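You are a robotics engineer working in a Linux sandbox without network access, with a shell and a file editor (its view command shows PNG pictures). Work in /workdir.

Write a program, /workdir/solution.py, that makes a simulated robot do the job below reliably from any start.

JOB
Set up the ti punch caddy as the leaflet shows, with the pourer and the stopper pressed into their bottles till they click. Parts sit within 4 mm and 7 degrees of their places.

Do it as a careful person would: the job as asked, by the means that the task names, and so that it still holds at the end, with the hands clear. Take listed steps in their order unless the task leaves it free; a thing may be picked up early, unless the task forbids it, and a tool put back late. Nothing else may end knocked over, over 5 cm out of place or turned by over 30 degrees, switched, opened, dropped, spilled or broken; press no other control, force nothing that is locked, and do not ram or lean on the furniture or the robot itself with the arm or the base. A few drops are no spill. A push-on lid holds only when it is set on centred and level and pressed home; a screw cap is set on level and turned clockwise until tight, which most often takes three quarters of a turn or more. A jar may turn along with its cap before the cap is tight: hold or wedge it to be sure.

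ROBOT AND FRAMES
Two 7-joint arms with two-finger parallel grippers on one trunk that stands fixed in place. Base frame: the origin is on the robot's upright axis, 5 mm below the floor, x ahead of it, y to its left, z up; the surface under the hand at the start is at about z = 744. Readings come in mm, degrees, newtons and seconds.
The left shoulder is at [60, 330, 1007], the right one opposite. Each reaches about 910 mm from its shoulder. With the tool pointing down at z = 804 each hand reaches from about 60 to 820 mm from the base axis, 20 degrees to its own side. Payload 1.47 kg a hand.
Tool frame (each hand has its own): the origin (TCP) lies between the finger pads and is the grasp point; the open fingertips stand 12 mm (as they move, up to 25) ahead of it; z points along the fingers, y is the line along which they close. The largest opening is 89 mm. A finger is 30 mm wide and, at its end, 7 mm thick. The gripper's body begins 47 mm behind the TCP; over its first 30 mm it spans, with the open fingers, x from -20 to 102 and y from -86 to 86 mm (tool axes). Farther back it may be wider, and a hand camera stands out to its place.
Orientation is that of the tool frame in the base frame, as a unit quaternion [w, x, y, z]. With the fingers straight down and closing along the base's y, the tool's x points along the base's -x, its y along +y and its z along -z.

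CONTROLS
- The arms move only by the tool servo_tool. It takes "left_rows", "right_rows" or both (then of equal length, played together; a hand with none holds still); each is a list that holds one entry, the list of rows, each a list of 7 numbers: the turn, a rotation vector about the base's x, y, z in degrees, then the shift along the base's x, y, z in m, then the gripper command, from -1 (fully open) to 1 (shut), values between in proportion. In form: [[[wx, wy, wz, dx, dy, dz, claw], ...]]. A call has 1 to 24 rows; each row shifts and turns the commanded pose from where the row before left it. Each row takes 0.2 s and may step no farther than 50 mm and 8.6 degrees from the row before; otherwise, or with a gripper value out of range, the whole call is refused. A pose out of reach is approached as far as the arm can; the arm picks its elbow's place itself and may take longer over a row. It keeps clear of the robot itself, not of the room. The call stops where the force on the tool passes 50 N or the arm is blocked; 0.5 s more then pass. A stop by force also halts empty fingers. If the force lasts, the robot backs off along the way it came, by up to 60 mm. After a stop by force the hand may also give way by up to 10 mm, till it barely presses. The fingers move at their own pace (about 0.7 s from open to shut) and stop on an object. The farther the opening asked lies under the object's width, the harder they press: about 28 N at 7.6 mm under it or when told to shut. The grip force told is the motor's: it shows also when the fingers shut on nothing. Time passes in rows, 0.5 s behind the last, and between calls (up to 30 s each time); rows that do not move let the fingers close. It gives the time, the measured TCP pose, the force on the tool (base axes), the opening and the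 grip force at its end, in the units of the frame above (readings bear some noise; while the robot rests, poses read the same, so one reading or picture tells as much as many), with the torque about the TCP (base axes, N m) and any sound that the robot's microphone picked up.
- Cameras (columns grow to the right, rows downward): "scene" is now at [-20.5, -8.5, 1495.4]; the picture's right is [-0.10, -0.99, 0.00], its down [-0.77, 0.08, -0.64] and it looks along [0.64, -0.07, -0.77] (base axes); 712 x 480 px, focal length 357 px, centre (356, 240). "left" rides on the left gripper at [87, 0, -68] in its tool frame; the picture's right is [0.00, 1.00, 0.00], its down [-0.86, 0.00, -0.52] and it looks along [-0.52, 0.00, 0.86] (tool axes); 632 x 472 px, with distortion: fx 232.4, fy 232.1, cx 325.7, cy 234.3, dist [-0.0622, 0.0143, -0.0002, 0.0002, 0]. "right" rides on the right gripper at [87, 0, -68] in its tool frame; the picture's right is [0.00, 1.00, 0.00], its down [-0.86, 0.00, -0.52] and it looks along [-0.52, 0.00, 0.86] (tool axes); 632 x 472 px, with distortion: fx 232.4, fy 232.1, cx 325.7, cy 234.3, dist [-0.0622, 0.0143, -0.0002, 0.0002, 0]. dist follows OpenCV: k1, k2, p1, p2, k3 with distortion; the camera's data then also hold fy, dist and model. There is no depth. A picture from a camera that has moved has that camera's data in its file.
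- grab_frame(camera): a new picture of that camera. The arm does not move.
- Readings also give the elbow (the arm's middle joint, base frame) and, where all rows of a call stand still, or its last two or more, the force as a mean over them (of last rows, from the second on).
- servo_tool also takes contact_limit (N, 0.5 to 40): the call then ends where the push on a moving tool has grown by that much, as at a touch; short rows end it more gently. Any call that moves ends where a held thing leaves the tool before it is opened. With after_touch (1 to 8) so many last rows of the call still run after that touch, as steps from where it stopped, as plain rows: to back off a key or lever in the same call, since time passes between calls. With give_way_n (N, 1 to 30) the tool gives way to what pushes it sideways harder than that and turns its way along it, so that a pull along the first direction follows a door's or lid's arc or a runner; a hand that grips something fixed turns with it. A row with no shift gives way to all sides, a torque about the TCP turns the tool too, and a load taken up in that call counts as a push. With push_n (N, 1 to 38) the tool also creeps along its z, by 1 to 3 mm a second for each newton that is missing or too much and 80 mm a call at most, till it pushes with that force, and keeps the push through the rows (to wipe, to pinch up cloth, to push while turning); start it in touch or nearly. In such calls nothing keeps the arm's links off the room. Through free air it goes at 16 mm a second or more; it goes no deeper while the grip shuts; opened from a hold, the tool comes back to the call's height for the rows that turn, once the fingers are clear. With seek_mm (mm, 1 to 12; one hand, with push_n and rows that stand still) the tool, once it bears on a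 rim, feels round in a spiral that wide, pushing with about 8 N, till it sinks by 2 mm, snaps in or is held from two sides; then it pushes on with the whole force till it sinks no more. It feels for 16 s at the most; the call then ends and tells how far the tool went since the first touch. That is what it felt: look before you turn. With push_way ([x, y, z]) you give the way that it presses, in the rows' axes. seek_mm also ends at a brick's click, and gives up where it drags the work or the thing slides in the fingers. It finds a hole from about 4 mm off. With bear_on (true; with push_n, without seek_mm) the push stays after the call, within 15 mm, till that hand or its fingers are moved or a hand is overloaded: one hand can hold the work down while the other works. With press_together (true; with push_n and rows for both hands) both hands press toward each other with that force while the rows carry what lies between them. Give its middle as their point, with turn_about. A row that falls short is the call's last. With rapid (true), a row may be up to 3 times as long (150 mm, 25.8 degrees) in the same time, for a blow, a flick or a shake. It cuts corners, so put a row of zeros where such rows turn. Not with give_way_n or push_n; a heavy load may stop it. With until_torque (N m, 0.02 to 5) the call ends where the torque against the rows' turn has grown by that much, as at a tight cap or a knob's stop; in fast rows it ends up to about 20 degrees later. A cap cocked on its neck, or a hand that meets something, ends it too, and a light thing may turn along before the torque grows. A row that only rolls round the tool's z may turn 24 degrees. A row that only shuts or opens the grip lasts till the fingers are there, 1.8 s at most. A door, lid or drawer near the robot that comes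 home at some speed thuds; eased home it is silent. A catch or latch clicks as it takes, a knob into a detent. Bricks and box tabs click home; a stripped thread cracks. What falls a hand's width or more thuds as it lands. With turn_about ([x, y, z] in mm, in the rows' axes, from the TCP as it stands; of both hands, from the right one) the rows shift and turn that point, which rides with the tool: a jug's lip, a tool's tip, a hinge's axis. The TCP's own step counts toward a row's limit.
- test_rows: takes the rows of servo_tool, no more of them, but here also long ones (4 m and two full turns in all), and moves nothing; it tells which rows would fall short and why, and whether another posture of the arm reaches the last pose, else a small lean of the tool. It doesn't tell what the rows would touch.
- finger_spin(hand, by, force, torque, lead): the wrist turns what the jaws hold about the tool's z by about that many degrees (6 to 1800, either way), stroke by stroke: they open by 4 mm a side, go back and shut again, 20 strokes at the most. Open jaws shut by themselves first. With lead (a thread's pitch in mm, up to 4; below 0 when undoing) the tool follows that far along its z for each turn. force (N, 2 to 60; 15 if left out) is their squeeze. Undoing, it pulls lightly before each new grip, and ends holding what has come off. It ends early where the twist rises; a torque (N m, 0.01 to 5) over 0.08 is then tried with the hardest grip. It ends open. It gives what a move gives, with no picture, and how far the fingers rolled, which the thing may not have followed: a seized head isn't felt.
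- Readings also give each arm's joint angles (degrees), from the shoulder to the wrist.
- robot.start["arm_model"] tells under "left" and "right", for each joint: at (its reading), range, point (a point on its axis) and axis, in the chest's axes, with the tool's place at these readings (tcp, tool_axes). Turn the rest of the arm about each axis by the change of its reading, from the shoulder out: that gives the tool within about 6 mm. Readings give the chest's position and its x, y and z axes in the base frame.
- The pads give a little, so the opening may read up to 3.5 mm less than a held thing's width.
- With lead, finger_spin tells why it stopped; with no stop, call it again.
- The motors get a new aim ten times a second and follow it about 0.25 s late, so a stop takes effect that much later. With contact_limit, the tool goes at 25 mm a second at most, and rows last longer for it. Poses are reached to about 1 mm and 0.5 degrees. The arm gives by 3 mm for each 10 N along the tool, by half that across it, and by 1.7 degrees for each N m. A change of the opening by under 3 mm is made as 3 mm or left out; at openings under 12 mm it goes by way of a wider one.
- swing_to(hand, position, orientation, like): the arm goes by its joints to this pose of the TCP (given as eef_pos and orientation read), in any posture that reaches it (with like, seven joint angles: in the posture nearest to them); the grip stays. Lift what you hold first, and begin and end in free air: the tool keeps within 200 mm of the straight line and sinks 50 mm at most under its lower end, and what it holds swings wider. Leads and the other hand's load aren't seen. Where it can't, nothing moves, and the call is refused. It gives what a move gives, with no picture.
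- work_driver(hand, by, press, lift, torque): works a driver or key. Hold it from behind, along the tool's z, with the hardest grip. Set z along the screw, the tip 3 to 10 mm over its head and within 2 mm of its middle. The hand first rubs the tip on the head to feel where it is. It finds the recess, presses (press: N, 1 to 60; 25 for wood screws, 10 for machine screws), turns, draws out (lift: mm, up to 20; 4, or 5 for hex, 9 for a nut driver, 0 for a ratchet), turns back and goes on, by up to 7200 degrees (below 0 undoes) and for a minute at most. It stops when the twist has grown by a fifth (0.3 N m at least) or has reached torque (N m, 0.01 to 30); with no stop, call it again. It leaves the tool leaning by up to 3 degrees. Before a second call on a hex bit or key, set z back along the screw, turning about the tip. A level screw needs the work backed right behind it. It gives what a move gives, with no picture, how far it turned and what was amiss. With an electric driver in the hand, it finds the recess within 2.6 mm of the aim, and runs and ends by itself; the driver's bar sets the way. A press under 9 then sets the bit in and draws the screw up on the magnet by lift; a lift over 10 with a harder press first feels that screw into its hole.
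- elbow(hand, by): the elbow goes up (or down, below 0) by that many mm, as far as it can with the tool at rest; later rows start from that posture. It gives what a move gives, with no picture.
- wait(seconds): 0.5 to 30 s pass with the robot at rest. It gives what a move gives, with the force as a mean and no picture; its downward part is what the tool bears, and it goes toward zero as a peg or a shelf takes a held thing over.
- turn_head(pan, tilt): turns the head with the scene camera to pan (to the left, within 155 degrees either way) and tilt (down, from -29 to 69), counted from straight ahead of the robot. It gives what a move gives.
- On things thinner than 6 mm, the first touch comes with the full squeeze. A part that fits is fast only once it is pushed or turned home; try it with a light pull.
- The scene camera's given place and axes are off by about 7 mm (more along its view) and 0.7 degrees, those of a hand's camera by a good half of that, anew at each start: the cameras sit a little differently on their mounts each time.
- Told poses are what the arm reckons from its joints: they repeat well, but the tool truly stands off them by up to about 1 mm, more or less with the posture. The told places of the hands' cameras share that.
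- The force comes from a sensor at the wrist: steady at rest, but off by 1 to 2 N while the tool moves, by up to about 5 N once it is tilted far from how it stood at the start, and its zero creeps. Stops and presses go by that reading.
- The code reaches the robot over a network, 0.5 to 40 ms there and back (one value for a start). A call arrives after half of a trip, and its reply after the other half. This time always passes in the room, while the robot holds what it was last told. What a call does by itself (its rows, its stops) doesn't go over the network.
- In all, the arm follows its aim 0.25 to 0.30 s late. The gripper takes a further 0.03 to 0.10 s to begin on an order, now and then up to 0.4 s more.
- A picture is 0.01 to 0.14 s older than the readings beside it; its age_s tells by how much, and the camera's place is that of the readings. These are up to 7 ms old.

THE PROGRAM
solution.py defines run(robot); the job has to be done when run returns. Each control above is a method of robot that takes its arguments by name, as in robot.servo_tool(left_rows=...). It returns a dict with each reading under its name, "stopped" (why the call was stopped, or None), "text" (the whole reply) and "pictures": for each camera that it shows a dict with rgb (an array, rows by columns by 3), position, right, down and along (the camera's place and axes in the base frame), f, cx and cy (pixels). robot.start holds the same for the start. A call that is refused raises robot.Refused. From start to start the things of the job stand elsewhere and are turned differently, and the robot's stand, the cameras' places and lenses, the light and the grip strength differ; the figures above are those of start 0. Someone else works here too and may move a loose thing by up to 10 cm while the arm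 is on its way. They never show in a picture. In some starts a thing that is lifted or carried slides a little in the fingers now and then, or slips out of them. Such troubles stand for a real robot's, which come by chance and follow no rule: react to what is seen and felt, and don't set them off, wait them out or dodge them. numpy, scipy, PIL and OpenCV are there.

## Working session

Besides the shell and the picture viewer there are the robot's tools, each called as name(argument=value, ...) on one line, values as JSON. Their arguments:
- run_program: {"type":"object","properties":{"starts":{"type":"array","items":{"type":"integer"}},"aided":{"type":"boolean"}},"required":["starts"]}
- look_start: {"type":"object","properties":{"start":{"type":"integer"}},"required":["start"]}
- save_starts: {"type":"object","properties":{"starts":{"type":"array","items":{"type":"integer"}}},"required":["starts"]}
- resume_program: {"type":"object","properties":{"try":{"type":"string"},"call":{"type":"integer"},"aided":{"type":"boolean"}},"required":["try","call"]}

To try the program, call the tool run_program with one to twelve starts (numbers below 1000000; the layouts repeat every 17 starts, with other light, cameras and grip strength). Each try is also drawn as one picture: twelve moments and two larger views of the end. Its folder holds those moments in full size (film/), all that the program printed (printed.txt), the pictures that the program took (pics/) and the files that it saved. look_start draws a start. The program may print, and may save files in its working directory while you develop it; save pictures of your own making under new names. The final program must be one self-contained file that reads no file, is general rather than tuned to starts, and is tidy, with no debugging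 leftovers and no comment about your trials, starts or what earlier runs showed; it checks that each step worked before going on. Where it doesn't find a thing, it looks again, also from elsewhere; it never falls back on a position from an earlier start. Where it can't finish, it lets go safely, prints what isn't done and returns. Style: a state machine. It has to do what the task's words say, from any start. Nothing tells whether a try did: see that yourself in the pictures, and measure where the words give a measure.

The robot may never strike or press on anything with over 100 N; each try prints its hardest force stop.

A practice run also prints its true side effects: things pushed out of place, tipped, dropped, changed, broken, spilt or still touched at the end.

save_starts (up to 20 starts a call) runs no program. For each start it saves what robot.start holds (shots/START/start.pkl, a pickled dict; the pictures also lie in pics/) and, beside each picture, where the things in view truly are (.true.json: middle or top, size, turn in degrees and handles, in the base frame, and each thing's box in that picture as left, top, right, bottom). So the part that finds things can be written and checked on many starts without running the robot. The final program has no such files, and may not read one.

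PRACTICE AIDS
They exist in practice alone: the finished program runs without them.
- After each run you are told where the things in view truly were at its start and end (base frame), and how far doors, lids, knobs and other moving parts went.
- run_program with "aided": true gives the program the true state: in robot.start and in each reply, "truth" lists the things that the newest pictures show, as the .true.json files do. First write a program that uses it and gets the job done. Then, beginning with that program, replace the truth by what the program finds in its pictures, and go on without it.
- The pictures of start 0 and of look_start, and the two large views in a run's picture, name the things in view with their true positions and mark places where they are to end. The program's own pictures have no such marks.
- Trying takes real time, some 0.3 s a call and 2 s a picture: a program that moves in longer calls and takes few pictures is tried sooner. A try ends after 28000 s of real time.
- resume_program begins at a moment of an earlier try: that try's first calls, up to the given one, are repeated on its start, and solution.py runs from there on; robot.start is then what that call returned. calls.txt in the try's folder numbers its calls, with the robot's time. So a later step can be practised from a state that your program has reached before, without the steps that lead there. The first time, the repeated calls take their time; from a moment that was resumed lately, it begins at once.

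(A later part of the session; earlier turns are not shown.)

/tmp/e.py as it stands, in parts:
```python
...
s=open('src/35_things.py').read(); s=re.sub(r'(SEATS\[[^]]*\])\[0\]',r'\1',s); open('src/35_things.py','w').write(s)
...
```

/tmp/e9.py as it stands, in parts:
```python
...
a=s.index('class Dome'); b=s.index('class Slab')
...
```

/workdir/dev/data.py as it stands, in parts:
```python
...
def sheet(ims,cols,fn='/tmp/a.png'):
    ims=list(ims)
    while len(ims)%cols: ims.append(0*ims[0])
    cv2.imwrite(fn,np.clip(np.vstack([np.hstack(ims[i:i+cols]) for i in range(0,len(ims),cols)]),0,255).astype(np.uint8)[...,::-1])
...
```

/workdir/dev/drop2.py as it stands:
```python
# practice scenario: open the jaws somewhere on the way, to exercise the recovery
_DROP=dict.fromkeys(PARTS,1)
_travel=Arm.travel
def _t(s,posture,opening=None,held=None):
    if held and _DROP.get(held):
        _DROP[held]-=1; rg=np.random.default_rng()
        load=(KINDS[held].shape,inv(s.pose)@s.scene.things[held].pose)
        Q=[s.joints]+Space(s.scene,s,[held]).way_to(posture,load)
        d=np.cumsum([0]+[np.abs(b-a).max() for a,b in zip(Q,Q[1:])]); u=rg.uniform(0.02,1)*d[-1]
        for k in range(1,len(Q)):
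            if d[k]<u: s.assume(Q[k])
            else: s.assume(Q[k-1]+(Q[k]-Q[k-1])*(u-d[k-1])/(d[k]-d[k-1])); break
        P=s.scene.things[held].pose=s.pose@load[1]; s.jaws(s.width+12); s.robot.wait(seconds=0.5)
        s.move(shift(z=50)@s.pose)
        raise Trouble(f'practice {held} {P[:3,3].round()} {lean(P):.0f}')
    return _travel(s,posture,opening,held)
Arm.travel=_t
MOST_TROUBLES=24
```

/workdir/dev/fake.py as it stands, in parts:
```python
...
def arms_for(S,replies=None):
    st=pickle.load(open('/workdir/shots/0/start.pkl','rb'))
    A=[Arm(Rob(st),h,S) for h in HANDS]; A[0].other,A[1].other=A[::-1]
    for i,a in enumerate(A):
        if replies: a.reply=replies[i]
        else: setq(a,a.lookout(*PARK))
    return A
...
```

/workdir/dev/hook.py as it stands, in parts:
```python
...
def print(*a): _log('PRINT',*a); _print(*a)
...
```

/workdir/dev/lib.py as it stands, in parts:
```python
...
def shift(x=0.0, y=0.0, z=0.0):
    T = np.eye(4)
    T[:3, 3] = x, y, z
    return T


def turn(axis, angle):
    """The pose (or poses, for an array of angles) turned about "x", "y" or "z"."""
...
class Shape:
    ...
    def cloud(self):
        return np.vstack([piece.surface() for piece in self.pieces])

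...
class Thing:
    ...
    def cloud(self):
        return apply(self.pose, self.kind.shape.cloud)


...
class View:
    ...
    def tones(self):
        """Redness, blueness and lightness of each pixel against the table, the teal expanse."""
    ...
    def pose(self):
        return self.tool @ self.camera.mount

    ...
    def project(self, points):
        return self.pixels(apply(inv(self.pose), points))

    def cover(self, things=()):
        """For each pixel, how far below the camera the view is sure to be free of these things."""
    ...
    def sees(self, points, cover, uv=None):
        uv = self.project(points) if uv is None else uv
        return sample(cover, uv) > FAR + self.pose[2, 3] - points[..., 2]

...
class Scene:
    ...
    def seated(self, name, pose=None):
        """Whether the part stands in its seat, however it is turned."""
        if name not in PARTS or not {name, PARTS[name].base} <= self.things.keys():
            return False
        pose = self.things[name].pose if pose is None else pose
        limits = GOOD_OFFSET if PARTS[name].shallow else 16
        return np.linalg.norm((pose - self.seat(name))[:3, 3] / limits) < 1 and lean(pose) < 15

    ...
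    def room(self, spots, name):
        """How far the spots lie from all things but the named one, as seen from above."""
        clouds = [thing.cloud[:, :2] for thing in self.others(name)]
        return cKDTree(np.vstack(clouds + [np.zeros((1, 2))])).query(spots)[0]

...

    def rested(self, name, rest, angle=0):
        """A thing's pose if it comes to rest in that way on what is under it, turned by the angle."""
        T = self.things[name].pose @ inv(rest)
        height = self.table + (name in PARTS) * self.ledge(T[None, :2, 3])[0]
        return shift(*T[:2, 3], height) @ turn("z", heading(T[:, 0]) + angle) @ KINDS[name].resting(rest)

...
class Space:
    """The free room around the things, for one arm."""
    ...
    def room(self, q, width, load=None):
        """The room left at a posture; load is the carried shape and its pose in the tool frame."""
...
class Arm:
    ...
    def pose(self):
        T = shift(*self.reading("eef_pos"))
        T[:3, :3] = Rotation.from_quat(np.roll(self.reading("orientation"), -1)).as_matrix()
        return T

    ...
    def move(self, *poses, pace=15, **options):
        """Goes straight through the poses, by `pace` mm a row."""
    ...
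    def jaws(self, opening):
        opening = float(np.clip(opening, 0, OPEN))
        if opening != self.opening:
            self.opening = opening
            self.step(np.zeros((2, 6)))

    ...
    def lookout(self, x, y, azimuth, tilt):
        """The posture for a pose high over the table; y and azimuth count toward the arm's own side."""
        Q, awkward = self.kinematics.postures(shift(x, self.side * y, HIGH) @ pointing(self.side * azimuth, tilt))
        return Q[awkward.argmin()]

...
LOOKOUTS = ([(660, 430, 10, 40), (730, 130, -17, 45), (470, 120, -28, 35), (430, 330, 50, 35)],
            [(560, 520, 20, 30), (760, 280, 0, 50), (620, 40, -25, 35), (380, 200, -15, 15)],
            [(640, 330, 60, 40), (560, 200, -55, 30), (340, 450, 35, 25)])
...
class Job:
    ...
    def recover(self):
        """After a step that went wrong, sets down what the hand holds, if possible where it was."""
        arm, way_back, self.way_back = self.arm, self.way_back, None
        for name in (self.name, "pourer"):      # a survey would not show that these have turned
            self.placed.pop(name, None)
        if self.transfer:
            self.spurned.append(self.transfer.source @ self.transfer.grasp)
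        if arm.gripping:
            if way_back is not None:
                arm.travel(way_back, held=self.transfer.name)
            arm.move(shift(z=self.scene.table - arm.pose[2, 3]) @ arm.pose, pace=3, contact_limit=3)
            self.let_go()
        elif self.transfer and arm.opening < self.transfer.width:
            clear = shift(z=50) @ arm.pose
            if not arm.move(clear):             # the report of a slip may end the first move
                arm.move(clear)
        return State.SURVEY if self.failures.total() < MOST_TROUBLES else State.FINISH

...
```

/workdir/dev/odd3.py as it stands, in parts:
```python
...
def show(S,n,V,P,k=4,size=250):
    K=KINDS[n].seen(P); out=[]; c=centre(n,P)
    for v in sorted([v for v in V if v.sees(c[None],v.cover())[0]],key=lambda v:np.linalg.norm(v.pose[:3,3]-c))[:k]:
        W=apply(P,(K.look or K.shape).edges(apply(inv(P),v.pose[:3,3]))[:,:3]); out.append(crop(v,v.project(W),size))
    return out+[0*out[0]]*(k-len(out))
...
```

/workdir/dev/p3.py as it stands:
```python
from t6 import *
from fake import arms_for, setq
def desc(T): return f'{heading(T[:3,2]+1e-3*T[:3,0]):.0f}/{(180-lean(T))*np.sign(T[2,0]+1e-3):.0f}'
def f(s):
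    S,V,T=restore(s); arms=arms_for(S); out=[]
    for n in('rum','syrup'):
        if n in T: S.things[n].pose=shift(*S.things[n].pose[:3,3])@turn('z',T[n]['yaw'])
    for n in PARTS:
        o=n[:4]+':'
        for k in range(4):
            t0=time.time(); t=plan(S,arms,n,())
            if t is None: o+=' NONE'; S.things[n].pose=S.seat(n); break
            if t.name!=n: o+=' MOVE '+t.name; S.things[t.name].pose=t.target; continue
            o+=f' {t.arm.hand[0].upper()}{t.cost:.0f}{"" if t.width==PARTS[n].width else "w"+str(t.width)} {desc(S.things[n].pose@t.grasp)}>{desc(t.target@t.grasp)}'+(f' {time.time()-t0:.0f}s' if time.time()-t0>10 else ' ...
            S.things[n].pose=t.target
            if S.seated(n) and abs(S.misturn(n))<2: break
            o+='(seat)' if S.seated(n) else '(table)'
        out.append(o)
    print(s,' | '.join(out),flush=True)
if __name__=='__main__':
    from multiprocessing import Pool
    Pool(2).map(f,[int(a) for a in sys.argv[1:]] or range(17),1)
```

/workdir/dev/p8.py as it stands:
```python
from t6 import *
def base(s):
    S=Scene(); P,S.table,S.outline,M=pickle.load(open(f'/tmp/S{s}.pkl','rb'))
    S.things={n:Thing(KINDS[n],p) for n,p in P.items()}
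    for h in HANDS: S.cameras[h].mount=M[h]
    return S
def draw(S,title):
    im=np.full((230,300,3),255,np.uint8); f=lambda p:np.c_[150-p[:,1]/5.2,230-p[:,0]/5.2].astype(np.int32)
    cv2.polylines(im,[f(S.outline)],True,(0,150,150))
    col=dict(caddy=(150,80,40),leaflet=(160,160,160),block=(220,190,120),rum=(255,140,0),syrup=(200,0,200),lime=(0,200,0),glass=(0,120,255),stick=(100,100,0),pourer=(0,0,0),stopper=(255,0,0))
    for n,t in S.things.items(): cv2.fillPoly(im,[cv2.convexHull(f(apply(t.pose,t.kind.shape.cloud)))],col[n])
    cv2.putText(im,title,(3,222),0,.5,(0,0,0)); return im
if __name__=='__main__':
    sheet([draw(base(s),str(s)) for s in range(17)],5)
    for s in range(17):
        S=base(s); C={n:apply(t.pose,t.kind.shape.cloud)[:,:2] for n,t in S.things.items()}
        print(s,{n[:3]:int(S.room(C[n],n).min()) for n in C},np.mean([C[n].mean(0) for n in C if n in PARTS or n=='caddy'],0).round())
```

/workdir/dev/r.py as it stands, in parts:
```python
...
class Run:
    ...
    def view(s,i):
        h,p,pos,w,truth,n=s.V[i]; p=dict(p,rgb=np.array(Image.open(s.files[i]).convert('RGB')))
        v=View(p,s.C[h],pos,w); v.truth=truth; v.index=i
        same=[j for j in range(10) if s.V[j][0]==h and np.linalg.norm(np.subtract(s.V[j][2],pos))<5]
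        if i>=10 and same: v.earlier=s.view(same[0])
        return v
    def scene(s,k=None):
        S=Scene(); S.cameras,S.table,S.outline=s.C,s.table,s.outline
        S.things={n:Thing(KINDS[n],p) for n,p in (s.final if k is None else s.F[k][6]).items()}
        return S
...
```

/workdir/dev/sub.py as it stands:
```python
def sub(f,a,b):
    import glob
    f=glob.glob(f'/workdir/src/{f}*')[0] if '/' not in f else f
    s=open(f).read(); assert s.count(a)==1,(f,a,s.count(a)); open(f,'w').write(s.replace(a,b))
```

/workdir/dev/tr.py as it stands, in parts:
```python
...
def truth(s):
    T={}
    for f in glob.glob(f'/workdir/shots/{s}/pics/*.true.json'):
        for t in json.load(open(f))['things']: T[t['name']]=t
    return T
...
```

View /workdir/runs/050_start13/film.png

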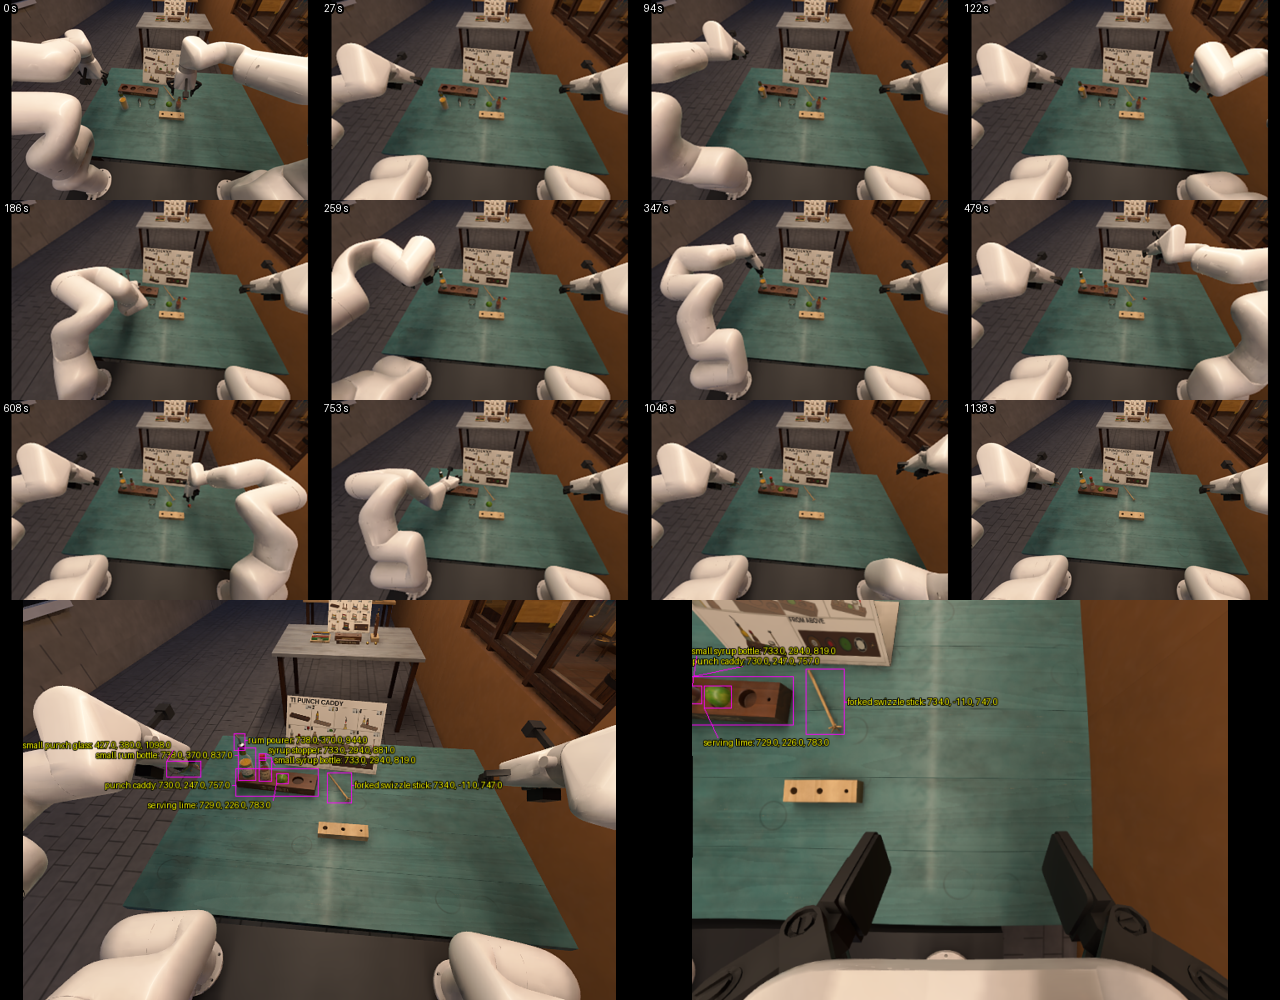

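```bash
cd /workdir; cat src/70_arm.py; grep -h "held thing left" runs/0[45]*/log.txt | sed 's/stopped in.*//' | cut -c1-150
```

```text
# -------------------------------------------------------------------- arms

OPEN = 89.0


class Trouble(Exception):
    """A step did not work."""


class Arm:
    """One arm with its hand and camera, and its latest readings."""

    def __init__(self, robot, hand, scene):
        self.robot, self.hand, self.scene = robot, hand, scene
        self.side = 1 if hand == "left" else -1
        self.kinematics = Kinematics(robot.start["arm_model"][hand], robot.start["chest position"])
        self.reply = robot.start
        self.aim, self.opening = self.pose, OPEN        # as last commanded
        self.other = None

    def reading(self, name):
        return np.array(self.reply[f"{self.hand}_{name}"], float)

    @property
    def pose(self):
        T = shift(*self.reading("eef_pos"))
        T[:3, :3] = Rotation.from_quat(np.roll(self.reading("orientation"), -1)).as_matrix()
        return T

    @property
    def joints(self):
        return self.reading("joint angles")

    @property
    def width(self):
        return float(self.reading("gripper_width"))

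    @property
    def gripping(self):
        return self.width > 3 and self.reading("gripper_force") > 2

    @cached_property
    def parked(self):
        """The posture in which the arm waits while the other one works."""
        return self.lookout(*PARK)

    @cached_property
    def parked_cloud(self):
        F = self.kinematics.frames(self.parked)
        return np.vstack([apply(F[k], grid(zip(s[:3] - s[3:6], s[:3] + s[3:6]), 45))
                          for k, solids in {**LINK_SOLIDS, 7: gripper(OPEN)}.items() for s in solids])

    def look(self):
        self.reply = self.robot.wait(seconds=0.5)
        picture = self.robot.grab_frame(camera=self.hand)["pictures"][self.hand]
        return View(picture, self.scene.cameras[self.hand], self.reading("eef_pos"), self.width)

    def rows(self, steps):
        claw = 1 - 2 * self.opening / OPEN
        rows = [[*map(float, s[3:]), *(float(d) / 1000 for d in s[:3]), claw] for s in steps]
        return {f"{self.hand}_rows": [rows]}

    def reaches(self, poses):
        steps = [difference(a, b) for a, b in zip((self.aim, *poses), poses)]
        return "every row is in reach" in self.robot.test_rows(**self.rows(steps))["text"]

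    def step(self, steps, **options):
        """Plays steps of shift and turn; false if something stopped them."""
        for k in range(0, len(steps), 24):
            self.reply = self.robot.servo_tool(**self.rows(steps[k:k + 24]), **options)
            if self.reply["stopped"]:
                self.aim = self.pose
                return False
        self.aim = reduce(nudged, steps, self.aim)
        return True

    def move(self, *poses, pace=15, **options):
        """Goes straight through the poses, by `pace` mm a row."""
        steps = []
        for a, b in zip((self.aim, *poses), poses):
            way = difference(a, b)
            count = 1 + int(max(np.linalg.norm(way[:3]) / pace, np.linalg.norm(way[3:]) / 6))
            steps += [way / count] * count
        return self.step(steps, **options)

    def jaws(self, opening):
        opening = float(np.clip(opening, 0, OPEN))
        if opening != self.opening:
            self.opening = opening
            self.step(np.zeros((2, 6)))

    def grip(self, width, gently):
        """Shuts the jaws on a thing of that width, or closes them in steps till they just press."""
        for opening in np.arange(width - 5, width - 12, -3) if gently else (0,):
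            self.jaws(opening)
            if self.reading("gripper_force") > 5:
                break

    def push_till_click(self):
        """Pushes straight down, ever harder, while keeping the tool from straying; true at a click."""
        rest, spot, force = self.reading("ft_force"), self.pose[:3, 3], np.zeros(3)
        while force[2] < MOST_PUSH - 2 and self.pose[2, 3] > spot[2] - 14:
            lag = (self.aim - self.pose)[:3, 3]
            way = 0.3 * force + 0.7 * (spot - self.pose[:3, 3])
            way[2] = -np.clip((MOST_PUSH - force[2]) / 3, 1, 4)
            if lag[2] < -MOST_LAG:
                way = lag * min(MOST_PUSH / max(force[2], 1) - 1, 1)
            free = self.step([np.r_[way, 0, 0, 0]])
            if any(sound in str(self.reply.get("heard")) for sound in ("snap", "click")):
                return True
            if not free:
                break
            force = self.reading("ft_force") - rest
        return False

    def swing(self, posture):
        """Goes to a posture by the joints; false where that is refused."""
        T = self.kinematics.tool(posture)
        quaternion = np.roll(Rotation.from_matrix(T[:3, :3]).as_quat(), 1)
        try:
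            self.reply = self.robot.swing_to(hand=self.hand, position=T[:3, 3].tolist(),
                                             orientation=quaternion.tolist(), like=posture.tolist())
        except self.robot.Refused:
            return False
        self.aim = self.pose
        return True

    def assume(self, posture):
        """Goes to a posture; by rows where the wrist is to bend up, as a swing may flip it there."""
        count = 2 + int(np.abs(posture - self.joints).max() / 10)
        way = self.kinematics.tool(line(self.joints, posture, min(count, 24))[1:])
        if (posture[5] < 5 and self.reaches(way)) or not self.swing(posture):
            if self.move(*way, pace=25) and self.astray(posture, 12):
                self.swing(posture)
        if self.reply["stopped"] or np.abs(difference(self.pose, way[-1])).max() > 6:
            self.aim = self.pose
            raise Trouble(f"the {self.hand} arm did not arrive ({self.reply['stopped']})")

    def travel(self, posture, opening=None, held=None):
        """Goes to a posture by a free route, with that opening or with the named part in the hand."""
        space = Space(self.scene, self, [held])
        if opening is not None:
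            if min(space.hand_room(self.pose, w) for w in np.linspace(self.width, opening, 4)[1:].round()) < 0:
                self.park()
            self.jaws(opening)
        load = held and (KINDS[held].shape, inv(self.pose) @ self.scene.things[held].pose)
        for tries_left in (2, 1, 0):
            for stop in space.way_to(posture, load):
                self.assume(stop)
                if held:
                    self.scene.things[held].pose = self.pose @ load[1]
                if tries_left and self.astray(stop) and not np.allclose(stop, posture):
                    break
            else:
                return

    def astray(self, posture, limit=120):
        """Whether a link of the arm stands far from where the posture has it."""
        return np.ptp(self.kinematics.frames([posture, self.joints])[..., :3, 3], axis=0).max() > limit

    def lookout(self, x, y, azimuth, tilt):
        """The posture for a pose high over the table; y and azimuth count toward the arm's own side."""
        Q, awkward = self.kinematics.postures(shift(x, self.side * y, HIGH) @ pointing(self.side * azimuth, tilt))
        return Q[awkward.argmin()]

    def park(self):
        if np.abs(difference(self.pose, self.kinematics.tool(self.parked))).max() > 6 or self.astray(self.parked):
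            self.travel(self.parked)


[180 261s]     servo l [ 4.7 -0.2 30. ]  p [602.9, 426.8, 970.4] f [0.3, 0.0, 0.2] w 11.6 g 0 
[467 662s]     servo l [ 0.2 -0.3 28.6]  p [653.6, 295.7, 818.9] f [0.2, 0.1, 1.3] w 42.3 g 0 
[287 396s]     swing r 18.0  p [740.2, -430.9, 869.0] f [-0.3, 0.3, 0.6] w 42.5 g 0 stopped (right hand): the held thing left the tool; the commanded 
[287 396s] PRINT carry: the right arm did not arrive (stopped (right hand): the held thing left the tool; the commanded pose is now the measured one)
[274 379s]     servo r [-0.5  0.9 27.1]  p [696.0, -267.5, 786.7] f [0.4, -1.0, -0.2] w 45.2 g 0 
[125 159s]     servo l [ 0.9 -0.  28.1]  p [641.1, 238.0, 837.8] f [0.2, -0.5, -0.1] w 40.0 g 0 
[379 457s]     swing l 2.0  p [509.1, 270.7, 840.3] f [0.4, -0.1, 0.2] w 43.2 g 0 stopped (left hand): the held thing left the tool; the commanded pos
[379 457s] PRINT carry: the left arm did not arrive (stopped (left hand): the held thing left the tool; the commanded pose is now the measured one)
[470 570s]     servo l [0. 0. 0.]  p [516.8, 0.7, 776.6] f [0.4, -0.1, 0.3] w 47.5 g 4 
[479 577s]     servo l [ -0.2   0.4 -21.5]  p [634.6, 239.9, 825.3] f [0.3, 0.1, -0.1] w 42.1 g 0 
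[620 741s]     servo l [ 0.4  0.7 49.9]  p [635.4, 240.7, 838.0] f [-0.5, -0.2, -0.3] w 46.1 g 0 
[685 829s]     swing l 4.0  p [504.5, 272.4, 837.1] f [0.4, -0.6, 0.8] w 42.5 g 0 stopped (left hand): the held thing left the tool; the commanded pos
[685 829s] PRINT carry: the left arm did not arrive (stopped (left hand): the held thing left the tool; the commanded pose is now the measured one)
[504 600s]     servo r [ 0.1  2.2 28.7]  p [676.9, 40.1, 825.9] f [-0.3, -1.5, 0.2] w 44.4 g 5 
[205 295s]     servo r [ 3.2  0.9 34. ]  p [710.9, -26.7, 961.8] f [0.6, 0.3, -0.4] w 12.4 g 0 
[380 524s]     servo r [ 0.6  0.5 61.8]  p [623.5, -158.8, 805.5] f [-0.8, -0.4, 0.3] w 0.0 g 23 
[505 728s]     servo l [ 2.7 -1.4 30. ]  p [685.8, 32.0, 963.9] f [-0.1, 1.0, -0.3] w 12.5 g 0 
[220 334s]     servo l [ 2.1 -0.6 30. ]  p [707.9, 66.7, 977.5] f [-0.2, 0.2, 0.4] w 12.4 g 0 
[172 256s]     servo l [ 4.  -1.9 34. ]  p [683.9, 177.6, 972.4] f [-0.1, -0.4, -0.4] w 12.1 g 0 
[180 268s]     servo l [ 4.6  0.3 30. ]  p [617.5, 377.7, 974.4] f [0.1, -0.2, 0.0] w 12.5 g 0 
[43 90s]     servo l [ 0.5 -0.3 27. ]  p [736.4, 279.2, 942.3] f [0.0, 0.1, -0.4] w 0.0 g 20 
[232 336s]     swing l 1.0  p [712.2, 185.5, 870.8] f [0.1, -0.4, -0.2] w 42.4 g 0 stopped (left hand): the held thing left the tool; the commanded po
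[232 336s] PRINT carry: the left arm did not arrive (stopped (left hand): the held thing left the tool; the commanded pose is now the measured one)
[408 581s]     servo l [ 0.2  0.1 28.5]  p [715.3, 196.7, 828.8] f [-0.3, -0.1, -0.2] w 46.0 g 0 
[467 662s]     servo l [ -1.3  -0.3 -19.8]  p [736.0, 178.6, 810.2] f [-0.2, -0.3, 0.0] w 42.4 g 0 
[532 747s]     swing l 8.0  p [644.0, 294.9, 898.1] f [-1.0, -2.5, 0.3] w 0.0 g 13 stopped (left hand): the held thing left the tool; the commanded po
[532 747s] PRINT carry: the left arm did not arrive (stopped (left hand): the held thing left the tool; the commanded pose is now the measured one)
[210 307s]     servo l [ 2.3 -2.2 26. ]  p [574.0, 5.3, 978.4] f [-0.1, 0.0, -0.3] w 11.5 g 0 
[200 292s]     servo l [ 2.7 -2.2 30. ]  p [650.0, 115.7, 966.2] f [-0.3, 0.1, -0.3] w 12.1 g 0 
[262 363s]     swing l 31.0  p [632.6, 13.7, 813.3] f [0.9, 2.1, 1.1] w 42.8 g 0 stopped (left hand): the held thing left the tool; the commanded pose
[262 363s] PRINT carry: the left arm did not arrive (stopped (left hand): the held thing left the tool; the commanded pose is now the measured one)
[305 426s]     swing r 3.0  p [668.3, -321.1, 871.0] f [-0.2, 0.8, 0.8] w 42.5 g 0 stopped (right hand): the held thing left the tool; the commanded p
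[305 426s] PRINT carry: the right arm did not arrive (stopped (right hand): the held thing left the tool; the commanded pose is now the measured one)
[280 380s]     servo r [0. 0. 0.]  p [464.8, -169.5, 766.5] f [-0.4, -0.1, 0.1] w 46.8 g 3 
[78 141s]     servo l [-0.7 -0.7 62.1]  p [727.0, 3.5, 834.6] f [0.1, -0.1, -0.5] w 0.0 g 21 
[188 299s]     servo l [ 3.7  0.5 26. ]  p [604.0, 426.0, 975.8] f [0.0, -0.1, 0.5] w 12.4 g 0 
[42 85s]     servo l [-0.3 -0.6 26.8]  p [714.3, 463.6, 940.0] f [-0.4, -0.3, 0.1] w 0.0 g 17 
[322 478s]     swing l 0.0  p [632.9, 382.8, 921.1] f [-0.5, -0.3, 0.6] w 0.0 g 19 stopped (left hand): the held thing left the tool; the commanded po
[322 478s] PRINT carry: the left arm did not arrive (stopped (left hand): the held thing left the tool; the commanded pose is now the measured one)
[332 457s]     swing l 7.0  p [557.9, 182.4, 908.8] f [0.0, -0.4, 0.1] w 0.0 g 22 stopped (left hand): the held thing left the tool; the commanded pos
[332 457s] PRINT carry: the left arm did not arrive (stopped (left hand): the held thing left the tool; the commanded pose is now the measured one)
[298 482s]     servo r [ 3.6  1.1 34. ]  p [711.3, -27.1, 965.7] f [0.0, 0.4, -0.2] w 12.6 g 0 
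[607 873s]     swing r 1.0  p [738.8, 109.2, 825.1] f [0.1, -0.5, -0.1] w 44.3 g 0 stopped (right hand): the held thing left the tool; the commanded p
[607 873s] PRINT carry: the right arm did not arrive (stopped (right hand): the held thing left the tool; the commanded pose is now the measured one)
[361 562s]     servo r [ 0.4  0.1 27.4]  p [714.1, -188.6, 906.5] f [0.8, 0.5, -0.2] w 0.0 g 23 
[614 955s]     servo l [-0.2 -0.  26.7]  p [572.1, 112.1, 837.4] f [0.4, -0.7, -0.4] w 26.0 g 3 
[333 576s]     servo l [ 2.7 -0.3 30. ]  p [683.9, 178.1, 971.8] f [-0.2, -0.4, -0.1] w 12.1 g 0 
[219 346s]     servo l [ 2.  -0.9 22. ]  p [637.4, 130.7, 971.5] f [0.5, -0.4, -0.2] w 12.4 g 0 
```

```bash
cd /workdir; export OMP_NUM_THREADS=1 OPENBLAS_NUM_THREADS=1; ./L 6 "PLAN stick" 40 | grep -v " fit " | cut -c1-200; cat dev/fake.py; cat src/20_kin.py; cat /tmp/p9b.txt | grep -c ok;  grep BAD /tmp/p9b.txt
```

```text
[728 1172s] PLAN stick
[728 1172s] plan stick right cost 2.9 w 7 -70/3 > 54/90 [724.5 -79.7 745.5] [ 638.3 -136.3 748.4]
[728 1172s] REACH stick
[729 1172s] test every row is in reach
[730 1176s] servo l [-32.7 86.9 54.8] p [553.0 37.5 891.5] f [0.2 -0.1 0.0] w 72.5 g 0 
[731 1176s] test every row is in reach
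[732 1179s] servo l [-66.5 171.9 109.2] p [486.7 207.9 1000.2] f [0.3 -0.6 0.1] w 72.5 g 0 
[733 1180s] swing l 1.0 p [486.3 207.9 1001.0] f [0.0 -0.2 0.0] w 72.5 g 0 
[734 1182s] swing l 0.0 p [419.2 380.4 1110.7] f [-0.3 -0.5 -0.2] w 72.5 g 0 
[735 1185s] servo r [0. 0. 0.] p [420.2 -380.5 1110.0] f [-1.4 0.3 -0.7] w 22.8 g 0 
[736 1187s] swing r 3.0 p [622.3 -253.2 939.1] f [-0.5 -0.4 -0.4] w 22.8 g 0 
[737 1189s] swing r 3.0 p [756.8 -168.7 825.9] f [0.1 -0.8 -0.1] w 22.8 g 0 
[739 1190s] GRASP stick
[740 1191s] servo r [ -0.5 -1.2 -20.1] p [756.7 -170.7 805.8] f [0.1 -0.8 0.0] w 22.8 g 0 
[741 1194s] servo r [ 0.7 -1.9 -34.9] c4 p [758.2 -172.8 770.3] f [0.0 -0.8 0.2] w 22.8 g 0 
[742 1195s] servo r [0. 0. 0.] p [758.2 -172.7 770.2] f [0.1 -0.8 -0.1] w 7.2 g 28 
[742 1195s] LIFT stick
[743 1197s] servo r [ 1.1 -0.9 61.4] p [758.1 -173.5 831.7] f [-0.1 -0.5 -0.6] w 7.2 g 28 
[745 1198s] CARRY stick
[746 1202s] swing r 1.0 p [456.2 -226.9 1287.8] f [0.8 -0.7 -0.5] w 7.2 g 28 
[747 1203s] swing r 1.0 p [435.3 -197.8 1315.7] f [0.0 -0.3 -0.6] w 7.2 g 28 
[748 1204s] servo r [0. 0. 0.] p [435.4 -197.8 1315.7] f [0.2 -0.2 -0.4] w 18.8 g 0 heard=thud thud
[750 1207s] servo r [ 0.1 0. 50. ] p [435.3 -197.8 1365.0] f [0.4 -0.7 -0.4] w 18.8 g 0 
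[750 1207s] PRINT carry: practice stick [ 371. -197. 1235.] 45
[750 1207s] RECOVER stick
[750 1207s] SURVEY stick
[751 1208s] swing r 4.0 p [585.3 -352.6 1365.2] f [-0.6 -0.1 -0.9] w 18.8 g 0 
[752 1210s] swing r 6.0 p [660.2 -430.0 1109.4] f [-1.2 0.7 -0.4] w 18.8 g 0 
[753 1212s] servo r [0. 0. 0.] p [660.2 -429.8 1109.7] f [-1.2 0.6 -0.4] w 88.8 g 0 
[755 1213s] PRINT survey: the right arm has no free way
[755 1213s] RECOVER stick
[755 1213s] SURVEY stick
from r import *
import lib
np.set_printoptions(precision=1,suppress=True,linewidth=200)
class Rob:
    Refused=RuntimeError
    def __init__(s,st): s.start=st
def arms_for(S,replies=None):
    st=pickle.load(open('/workdir/shots/0/start.pkl','rb'))
    A=[Arm(Rob(st),h,S) for h in HANDS]; A[0].other,A[1].other=A[::-1]
    for i,a in enumerate(A):
        if replies: a.reply=replies[i]
        else: setq(a,a.lookout(*PARK))
    return A
def setq(a,q,w=None):
    T=a.kinematics.tool(q); a.reply=dict(a.reply); h=a.hand
    a.reply[h+'_joint angles']=q; a.reply[h+'_eef_pos']=T[:3,3]; a.reply[h+'_orientation']=np.roll(Rotation.from_matrix(T[:3,:3]).as_quat(),1)
    if w is not None: a.reply[h+'_gripper_width']=w
# -------------------------------------------------------------- kinematics

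class Kinematics:
    """One arm. With all joints at zero it points straight up from its shoulder."""

    LINKS = np.array([[0, 0, 0], [0, 0, 0], [0, 0, 293], [52.5, 0, 0],
                      [-77.5, 0, 342.5], [0, 0, 0], [-76, 0, 97]])
    TOOL = shift(z=149.8) @ turn("z", 180)

    def __init__(self, model, chest):
        self.shoulder = np.add(chest, model["point"][0])
        self.signs = np.where(np.arange(7) % 2, 1.0, np.sign(model["axis"][0][2]))
        self.low, self.high = np.array(model["range"], float).T

    def frames(self, q):
        """Poses of the seven links and the tool, for postures q of shape (..., 7)."""
        q = np.asarray(q, float) * self.signs
        T, out = shift(*self.shoulder), []
        for k, link in enumerate(self.LINKS):
            T = T @ shift(*link) @ turn("zy"[k % 2], q[..., k])
            out.append(T)
        return np.stack(out + [T @ self.TOOL], axis=-3)

    def tool(self, q):
        return self.frames(q)[..., 7, :, :]

    def slack(self, q):
        """Degrees left to the nearest joint stop."""
        return np.minimum(q - self.low, self.high - q).min(-1)

    def postures(self, T):
        """The elbow-up postures that put the tool at T, and how awkward each is."""
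        upper, fore = self.LINKS[2] + self.LINKS[3], self.LINKS[4]
        a, b = np.linalg.norm(upper), np.linalg.norm(fore)
        rake_a, rake_b = np.arctan2(upper[0], upper[2]), np.arctan2(-fore[0], fore[2])
        q7 = np.tile(np.arange(-168.0, 169.0, 1.5), 2)
        side = np.repeat([1.0, -1.0], len(q7) // 2)
        F6 = T @ inv(self.TOOL) @ turn("z", -q7) @ shift(*-self.LINKS[6])
        span = F6[:, :3, 3] - self.shoulder
        d = np.linalg.norm(span, axis=1)
        with np.errstate(invalid="ignore", divide="ignore"):
            q4 = np.arccos((d * d - a * a - b * b) / (2 * a * b)) + rake_a + rake_b
            cone = np.arccos((d * d + b * b - a * a) / (2 * d * b)) + rake_b
            u, v = dot(span, F6[:, :3, 2]) / d, -dot(span, F6[:, :3, 0]) / d
            q6 = np.arctan2(v, u) + side * np.arccos(np.cos(cone) / np.hypot(u, v))
        ok = np.isfinite(q4 + q6)
        q4, q6, q7, span = np.degrees(q4[ok]), wrap(np.degrees(q6[ok])), q7[ok], span[ok]
        F5 = (F6[ok] @ turn("y", -q6))[:, :3, :3]
        forearm = F5[:, :, 2]
        hinge = unit(np.cross(span, forearm))
        q5 = np.arctan2(dot(hinge, F5[:, :, 0]), dot(hinge, F5[:, :, 1]))
        F4 = np.stack([np.cross(hinge, forearm), hinge, forearm], axis=2)
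        F3 = F4 @ turn("y", -q4)[:, :3, :3]
        s = np.where(F3[:, 2, 0] <= 0, 1.0, -1.0)
        q1 = np.arctan2(s * F3[:, 1, 2], s * F3[:, 0, 2])
        q2 = s * np.arccos(np.clip(F3[:, 2, 2], -1, 1))
        q3 = np.arctan2(s * F3[:, 2, 1], -s * F3[:, 2, 0])
        q = np.c_[np.degrees([q1, q2, q3]).T, q4, np.degrees(q5), q6, q7] * self.signs
        swivel = np.degrees(np.arccos(np.clip(dot(hinge, unit(np.cross(UP, span))), -1, 1)))
        slack = self.slack(q)
        awkward = ((swivel / 45) ** 2 + (q[:, 4] / 130) ** 2 + (q7 / 150) ** 2
                   + (np.maximum(25 - slack, 0) / 12) ** 2 + (np.maximum(50 - q4, 0) / 15) ** 2)
        ok = (slack > 6) & (swivel < 75) & (q4 < 158) & (q6 < 135)
        return q[ok], awkward[ok]

    def settle(self, q, T):
        """The posture nearest to q that puts the tool at T, or None."""
        q = np.array(q, float)
        scale = np.array([1, 1, 1, 4, 4, 4.0])
        for _ in range(30):
            F = self.frames(q)
            error = difference(F[7], T) * scale
            if np.abs(error).max() < 0.1:
                return q if self.slack(q) > 3 else None
            axes = np.array([F[k, :3, 2 - k % 2] for k in range(7)]) * self.signs[:, None]
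            J = (np.c_[np.radians(np.cross(axes, F[7, :3, 3] - F[:7, :3, 3])), axes] * scale).T
            step = J.T @ np.linalg.solve(J @ J.T + 0.003 * np.eye(6), error)
            q += step * min(1.0, 12 / np.abs(step).max())
        return None


0
```

```bash
cd /workdir/dev; export OMP_NUM_THREADS=1 OPENBLAS_NUM_THREADS=1; cat /tmp/p9b.txt | tail -3; pgrep -fa p9.py; cat > /workdir/dev/s6.py <<'E'
from fake import *
R=Run('050_start6'); S=R.scene(); A=arms_for(S,R.replies); a=A[1]
sp=Space(S,a); print(S.things['stick'].pose[:3,3], sp.room(a.joints,a.width), [round(sp.room(a.lookout(*l),89)) for l in LOOKOUTS[0]])
E
python s6.py
```

```text
bash: line 689: setsid: command not found
[ 370.8 -196.8 1235.1] 33.0 [33, -35, -25, -17]
```

```bash
cd /workdir; export OMP_NUM_THREADS=1 OPENBLAS_NUM_THREADS=1; PYTHONPATH=dev:$PYTHONPATH python - <<'E'
from sub import sub
sub('70','''    def look(self):
        self.reply = self.robot.wait(seconds=0.5)
''','''    def rest(self, seconds):
        self.reply = self.robot.wait(seconds=seconds)

    def look(self):
        self.rest(0.5)
''')
sub('80','''        if arm.gripping:
            if way_back''','''        arm.rest(2)                             # jaws that have lost a part may still be closing
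        if arm.gripping:
            if way_back''')
sub('80','''            clear = shift(z=50) @ arm.pose
''','''            self.scene.drop(self.transfer.name)
            clear = shift(z=50) @ arm.pose
''')
sub('50','''    def rested(self''','''    def drop(self, name):
        """Takes a part that has left the grip to have fallen straight down, till it is seen again."""
        thing = self.things[name]
        if not self.seated(name):
            thing.pose = shift(z=self.table - thing.cloud[:, 2].min()) @ thing.pose

    def rested(self''')
sub('dev/drop2.py',"s.move(shift(z=50)@s.pose)","s.move(shift(z=30)@s.pose); s.jaws(0)")
E
./build.sh; cd dev; (nohup python p9.py -26 140 > /tmp/p9b.txt 2>&1 &); cat why.py; cd ..; ./L 5 "practice syrup" 400 | grep -E "syrup" | tail -22 | cut -c1-200; cd dev; cat > s6.py <<'E'
from fake import *
from odd3 import show
ims=[]
for tag,n in (('050_start5','syrup'),('050_start12','lime')):
    R=Run(tag); S=R.scene(); V=[R.view(i) for i in range(len(R.V)-10,len(R.V))]
    t=[v.truth[{'syrup':'small syrup bottle','lime':'serving lime'}[n]] for v in V if {'syrup':'small syrup bottle','lime':'serving lime'}[n] in v.truth][0]; print(t)
    P=S.things[n].pose if n=='syrup' else shift(*t['centre'])@turn('y',180)@shift(z=-12)
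    if n=='lime': V=[R.view(i) for i in range(len(R.V)-28,len(R.V)-18)]
    ims+=show(S,n,V,P,5)
sheet(ims,5)
E
python s6.py
```

```text
from p9 import *
from collections import Counter
def stage(P,t):
    sp=P.spaces[t.arm]; take=t.source@t.grasp; w=t.width
    if any(sp.hand_room(backed(take,d),w+PLAY)<0 for d in(18,36,STANDOFF)): return 'a'
    lifted=P.scene.hover(P.name,t.source)@t.grasp; q=sp.posture([backed(take),take,lifted])
    if q is None: return 'p'
    s=sp.kin.settle(q,lifted)
    if s is None or sp.room(s,w)<=0: return 'h'
    if sp.room(s,w,(P.kind.shape,inv(t.grasp)))<=-3: return 'l'
    return '.' if sp.visitable(q,w+2*PLAY) else 'v'
def why(S,n,G=None):
    arms=arms_for(S); P=Planner(S,arms,n); print(n,P.pose[:3,3],S.table,'head',round(heading(P.pose[:,2])),'lean',lean(P.pose).round(),S.things['caddy'].pose[:3,3])
    G=G or [*P.holds(P.pose),*P.pinches((0,*ROLLS))]; C=Counter(); rows=[]
    for g,w in ((t.grasp,t.width) for t in G):
        T=P.pose@g
        for a in arms:
            sp=P.spaces[a]; d=np.linalg.norm(backed(T,247)[:3,3]-a.kinematics.shoulder)
            if d>730: C['far']+=1; continue
            Q,aw=a.kinematics.postures(T)
            if not len(Q): C['noik']+=1; continue
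            h=clearance(T,gripper(w+PLAY),sp.cloud,sp.table)-HAND_MARGINS
            ar=max(sp.arm_room(Q[k]) for k in np.argsort(aw)[:40:8]); al=max(sp.arm_room(q) for q in Q[::1+len(Q)//12]) if h.min()>0 else -99
            rows.append((round(min(h.min(),ar),1),round(h.min(),1),h.argmin(),a.hand,round(d),round(ar),round(al),desc(T),round(np.degrees(np.arcsin(T[2,1]))),w,g[:3,3].round()))
    print(C,len(rows))
    for r in sorted(rows,key=lambda r:-r[0])[:2]: print('  ',*r)
    for rolls in ((0,),ROLLS):
        tk=P.first_takes([*P.holds(P.pose),*P.pinches(rolls)]); print('takes',len(tk),''.join(stage(P,t) for t in tk[:30]),''.join(stage(P,t) for t in tk[30::1+len(tk)//30]))
if __name__=='__main__':
    from fall import fallen
    ims=[]
    for a in sys.argv[1:]:
        S,n=(base(a.split(':')[0]),a.split(':')[1]) if ':' in a else fallen(int(a)); print('==',a); why(S,n); ims.append(cv2.resize(draw(S,a+n),None,fx=1.3,fy=1.3))
    sheet(ims,4)
[483 824s] fit 663 syrup [111 112 113] d [ 1.1 1.4 -0. 0. -0. -1.1] met 0.09 ev 0.72 E [-124.7 -62.1 -37.6] yaw 156 tilt 90/25
[483 824s] fit 664 syrup [111 112 113] d [ 4.5 2. -0. 0. -0. -0.9] met 0.10 ev 0.66 E [-125.3 -59.4 -37.6] yaw 146 tilt 90/25
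[483 824s] fit 665 syrup [111 112 113] d [-9.1 8.8 -0. 0. -0. 10.6] met 0.17 ev 0.69 E [-117.5 -57. -37.6] yaw 178 tilt 90/25
[483 824s] fit 666 syrup [111 112 113] d [-2.9 5.4 -0. 0. -0. 10. ] met 0.10 ev 0.67 E [-126.9 -59.9 -37.6] yaw 147 tilt 90/25
[483 824s] fit 667 syrup [111 112 113] d [-0.1 8. -0. 0. 0. -0.6] met 0.15 ev 0.69 E [-115.8 -57.4 -37.6] yaw 176 tilt 90/25
[483 824s] fit 668 syrup [111 112 113] d [ 3.6 0.9 0. 0. 0. -0. ] met 0.25 ev 0.42 E [-52.8 -6.5 11. ] yaw 158 tilt 0/25
[483 824s] fit 669 syrup [111 112 113] d [16. -9.6 -0. 0. 0. -8.7] met 0.11 ev 0.69 E [-115.2 -55.8 -37.6] yaw -176 tilt 90/25
[483 824s] fit 670 syrup [111 112 113] d [ 16. -11. -0. 0. 0. -5.9] met 0.17 ev 0.69 E [-117. -56.7 -37.6] yaw 177 tilt 90/25
[483 824s] fit 671 syrup [111 112 113] d [10.4 -9. -0. 0. 0. -2.3] met 0.14 ev 0.49 E [-109.4 -52.5 -37.6] yaw -159 tilt 90/25
[483 824s] fit 672 syrup [111 112 113] d [ 12.2 -10.8 0. 0. -0. -5.7] met 0.14 ev 0.71 E [-125.4 -55.6 -37.6] yaw 167 tilt 90/25
[483 824s] fit 673 syrup [111 112 113] d [ 14.3 -5.2 -0. -0. -0. -11.6] met 0.15 ev 0.49 E [-109.8 -51.6 -37.6] yaw 22 tilt 90/25
[483 824s] fit 674 syrup [111 112 113] d [ 1.3 -0.4 0. 0. -0. -0. ] met 0.27 ev 0.43 E [-80.7 -73.4 4. ] yaw 86 tilt 0/25
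[483 824s] fit 675 syrup [111 112 113] d [ 6. 7.5 -0. -0. 0. 6.7] met 0.09 ev 0.63 E [-133.2 -126.5 -37.6] yaw -4 tilt 90/25
[483 824s] fit 676 syrup [111 112 113] d [ 0.5 8.3 -0. -0. 0. -2.2] met 0.09 ev 0.67 E [-124.4 -127.7 -37.6] yaw -23 tilt 90/25
[483 824s] fit 677 syrup [111 112 113] d [-6.7 4.3 -0. -0. -0. -6. ] met 0.12 ev 0.63 E [-136.9 -129.8 -37.6] yaw -5 tilt 90/25
[483 824s] fit 678 syrup [111 112 113] d [ 5. 5.7 -0. -0. 0. 5.7] met 0.10 ev 0.70 E [-123.5 -128.8 -37.6] yaw -24 tilt 90/25
[483 824s] fit 679 syrup [111 112 113] d [13.1 6.9 0. 0. 0. 7.8] met 0.09 ev 0.64 E [-136.4 -130.8 -37.6] yaw -162 tilt 90/25
[483 824s] fit 680 syrup [111 112 113] d [ 6.3 -1.2 4.2 -2.1 -2.2 0.5] met 0.44 ev 0.44 E [ 1.2 -10.2 -22. ] yaw -153 tilt 38/25
[483 824s] fit 681 syrup [111 112 113] d [ 0.9 -2.6 -2.2 3. 0.8 -0.8] met 0.39 ev 0.57 E [-16.7 28.6 -33.9] yaw 16 tilt 106/25
[483 824s] fit 682 syrup [111 112 113] d [ -3.8 -2.3 1.2 -8.7 -5. -10.1] met 0.40 ev 0.21 E [ -5.2 25.8 -42.8] yaw 4 tilt 118/25
[483 824s] fit 683 syrup [111 112 113] d [ 0.4 -3. -2.8 1.5 1. 0.2] met 0.30 ev 0.59 E [-22.4 25.4 -36. ] yaw 26 tilt 107/25
[483 824s] fit 684 syrup [111 112 113] d [-0.3 2. 2.2 -6.6 0.3 0.6] met 0.37 ev 0.19 E [-10.2 30.9 -39.5] yaw -4 tilt 115/25
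{'name': 'small syrup bottle', 'centre': [752.0, 115.0, 833.0], 'size': [42.0, 42.0, 125.0], 'yaw': -86.0, 'tilt': 25, 'foot_top_z': [765.0, 901.0]}
{'name': 'serving lime', 'centre': [675.0, -60.0, 756.0], 'size': [52.0, 52.0, 24.0], 'yaw': 89.0, 'tilt': 138, 'foot_top_z': [724.0, 788.0]}
```

View /tmp/a.png

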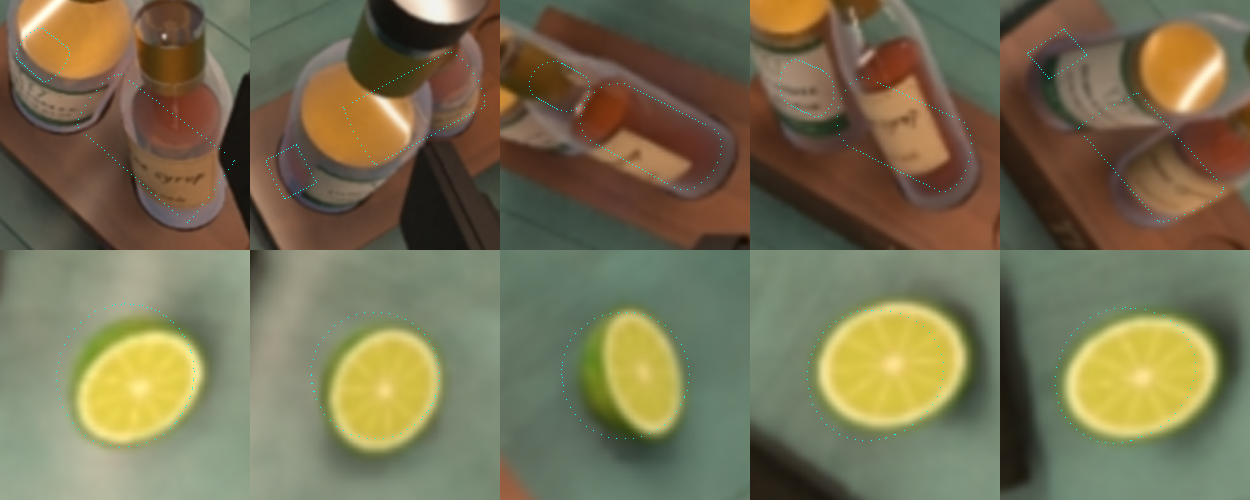

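```bash
cd /workdir; export OMP_NUM_THREADS=1 OPENBLAS_NUM_THREADS=1; cat dev/odd.py; cd dev; cat > s6.py <<'E'
from fake import *
R=Run('050_start12'); S=R.scene(); V=[R.view(i) for i in range(len(R.V)-28,len(R.V)-18)]
c=np.array([675,-60,762.])
for v in V:
    if v.sees(c[None],v.cover())[0]:
        u=v.project(c[None])[0].astype(int); t=v.tones[:,u[1]-16:u[1]+16,u[0]-16:u[0]+16].reshape(3,-1); m=(t[1]<-0.3)&(t[2]>0.15)
        if m.sum()>9: print(m.sum(),(100*np.percentile(t[:,m],(5,50,95),axis=1).T).round().tolist())
E
python s6.py; cat /tmp/p9b.txt | wc -l; grep BAD /tmp/p9b.txt
```

```text
# surveys after a drop: which parts rest in an unusual way
from r import *
import re
def surveys(tag):
    R=Run(tag); L=open(R.d+'/log.txt').read().split('\n'); out=[]
    for i,l in enumerate(L):
        m=re.match(r'\[(\d+) .*\] SURVEY (\w+)',l)
        if m and m[2]!='None':
            k=next((j for j,v in enumerate(R.V) if v[5]>int(m[1])),None)
            f=next((int(re.search(r'fit (\d+)',x)[1]) for x in L[i:] if '  fit ' in x),None)
            end=next((int(re.match(r'\[(\d+)',x)[1]) for x in L[i+1:] if re.search(r'\] [A-Z]{4,} ',x) and 'PRINT' not in x),9999)
            if k is not None and f is not None: out.append((m[2],[j for j in range(k,len(R.V)) if R.V[j][5]<=end],f))
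    return R,out
if __name__=='__main__':
    cases=[]
    for d in sorted(glob.glob('/workdir/runs/*/log.pkl')):
        tag=d.split('/')[-2]
        if int(tag[:3])<int(sys.argv[1]): continue
        try: R,ss=surveys(tag)
        except Exception as e: continue
        last=None
        for n,vs,f in ss:
            t=[R.V[j][4][NAMES[n]] for j in vs if NAMES[n] in R.V[j][4]]
            if t and len(vs)>=8 and (last is None or last[0]!=n or np.abs(np.subtract(t[-1]['centre'],last[1])).max()>4):
                t=t[-1]; last=n,t['centre']; z=t['centre'][2]-R.table
                usual=dict(rum=((0,85),(90,26)),syrup=((0,62),(90,21)),glass=((0,35),(84,24.5)),pourer=((90,12),),stopper=((90,12),(180,14.5)),lime=((0,12),),stick=((87,8),))[n]
                odd=not any(abs(t['tilt']-a)<4 and abs(z-h)<4 for a,h in usual)
                cases.append((tag,n,vs,f,t,odd))
                if odd: print(len(cases)-1,tag,n,len(vs),f,t['centre'][:2],round(z),t['tilt'])
    print(len(cases)); pickle.dump(cases,open('/tmp/cases.pkl','wb'))
533 [[15.0, 24.0, 26.0], [-84.0, -69.0, -32.0], [26.0, 37.0, 44.0]]
416 [[19.0, 29.0, 30.0], [-83.0, -67.0, -32.0], [26.0, 38.0, 45.0]]
402 [[21.0, 30.0, 32.0], [-84.0, -68.0, -32.0], [28.0, 39.0, 46.0]]
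514 [[17.0, 26.0, 27.0], [-86.0, -72.0, -31.0], [30.0, 38.0, 46.0]]
484 [[17.0, 27.0, 28.0], [-84.0, -69.0, -32.0], [31.0, 36.0, 42.0]]
37 [[9.0, 15.0, 18.0], [-77.0, -43.0, -31.0], [16.0, 30.0, 37.0]]
299 [[21.0, 30.0, 32.0], [-81.0, -64.0, -34.0], [25.0, 40.0, 46.0]]
168 [[16.0, 25.0, 27.0], [-68.0, -54.0, -33.0], [22.0, 38.0, 41.0]]
130 [[17.0, 25.0, 28.0], [-68.0, -51.0, -32.0], [20.0, 38.0, 42.0]]
7
```

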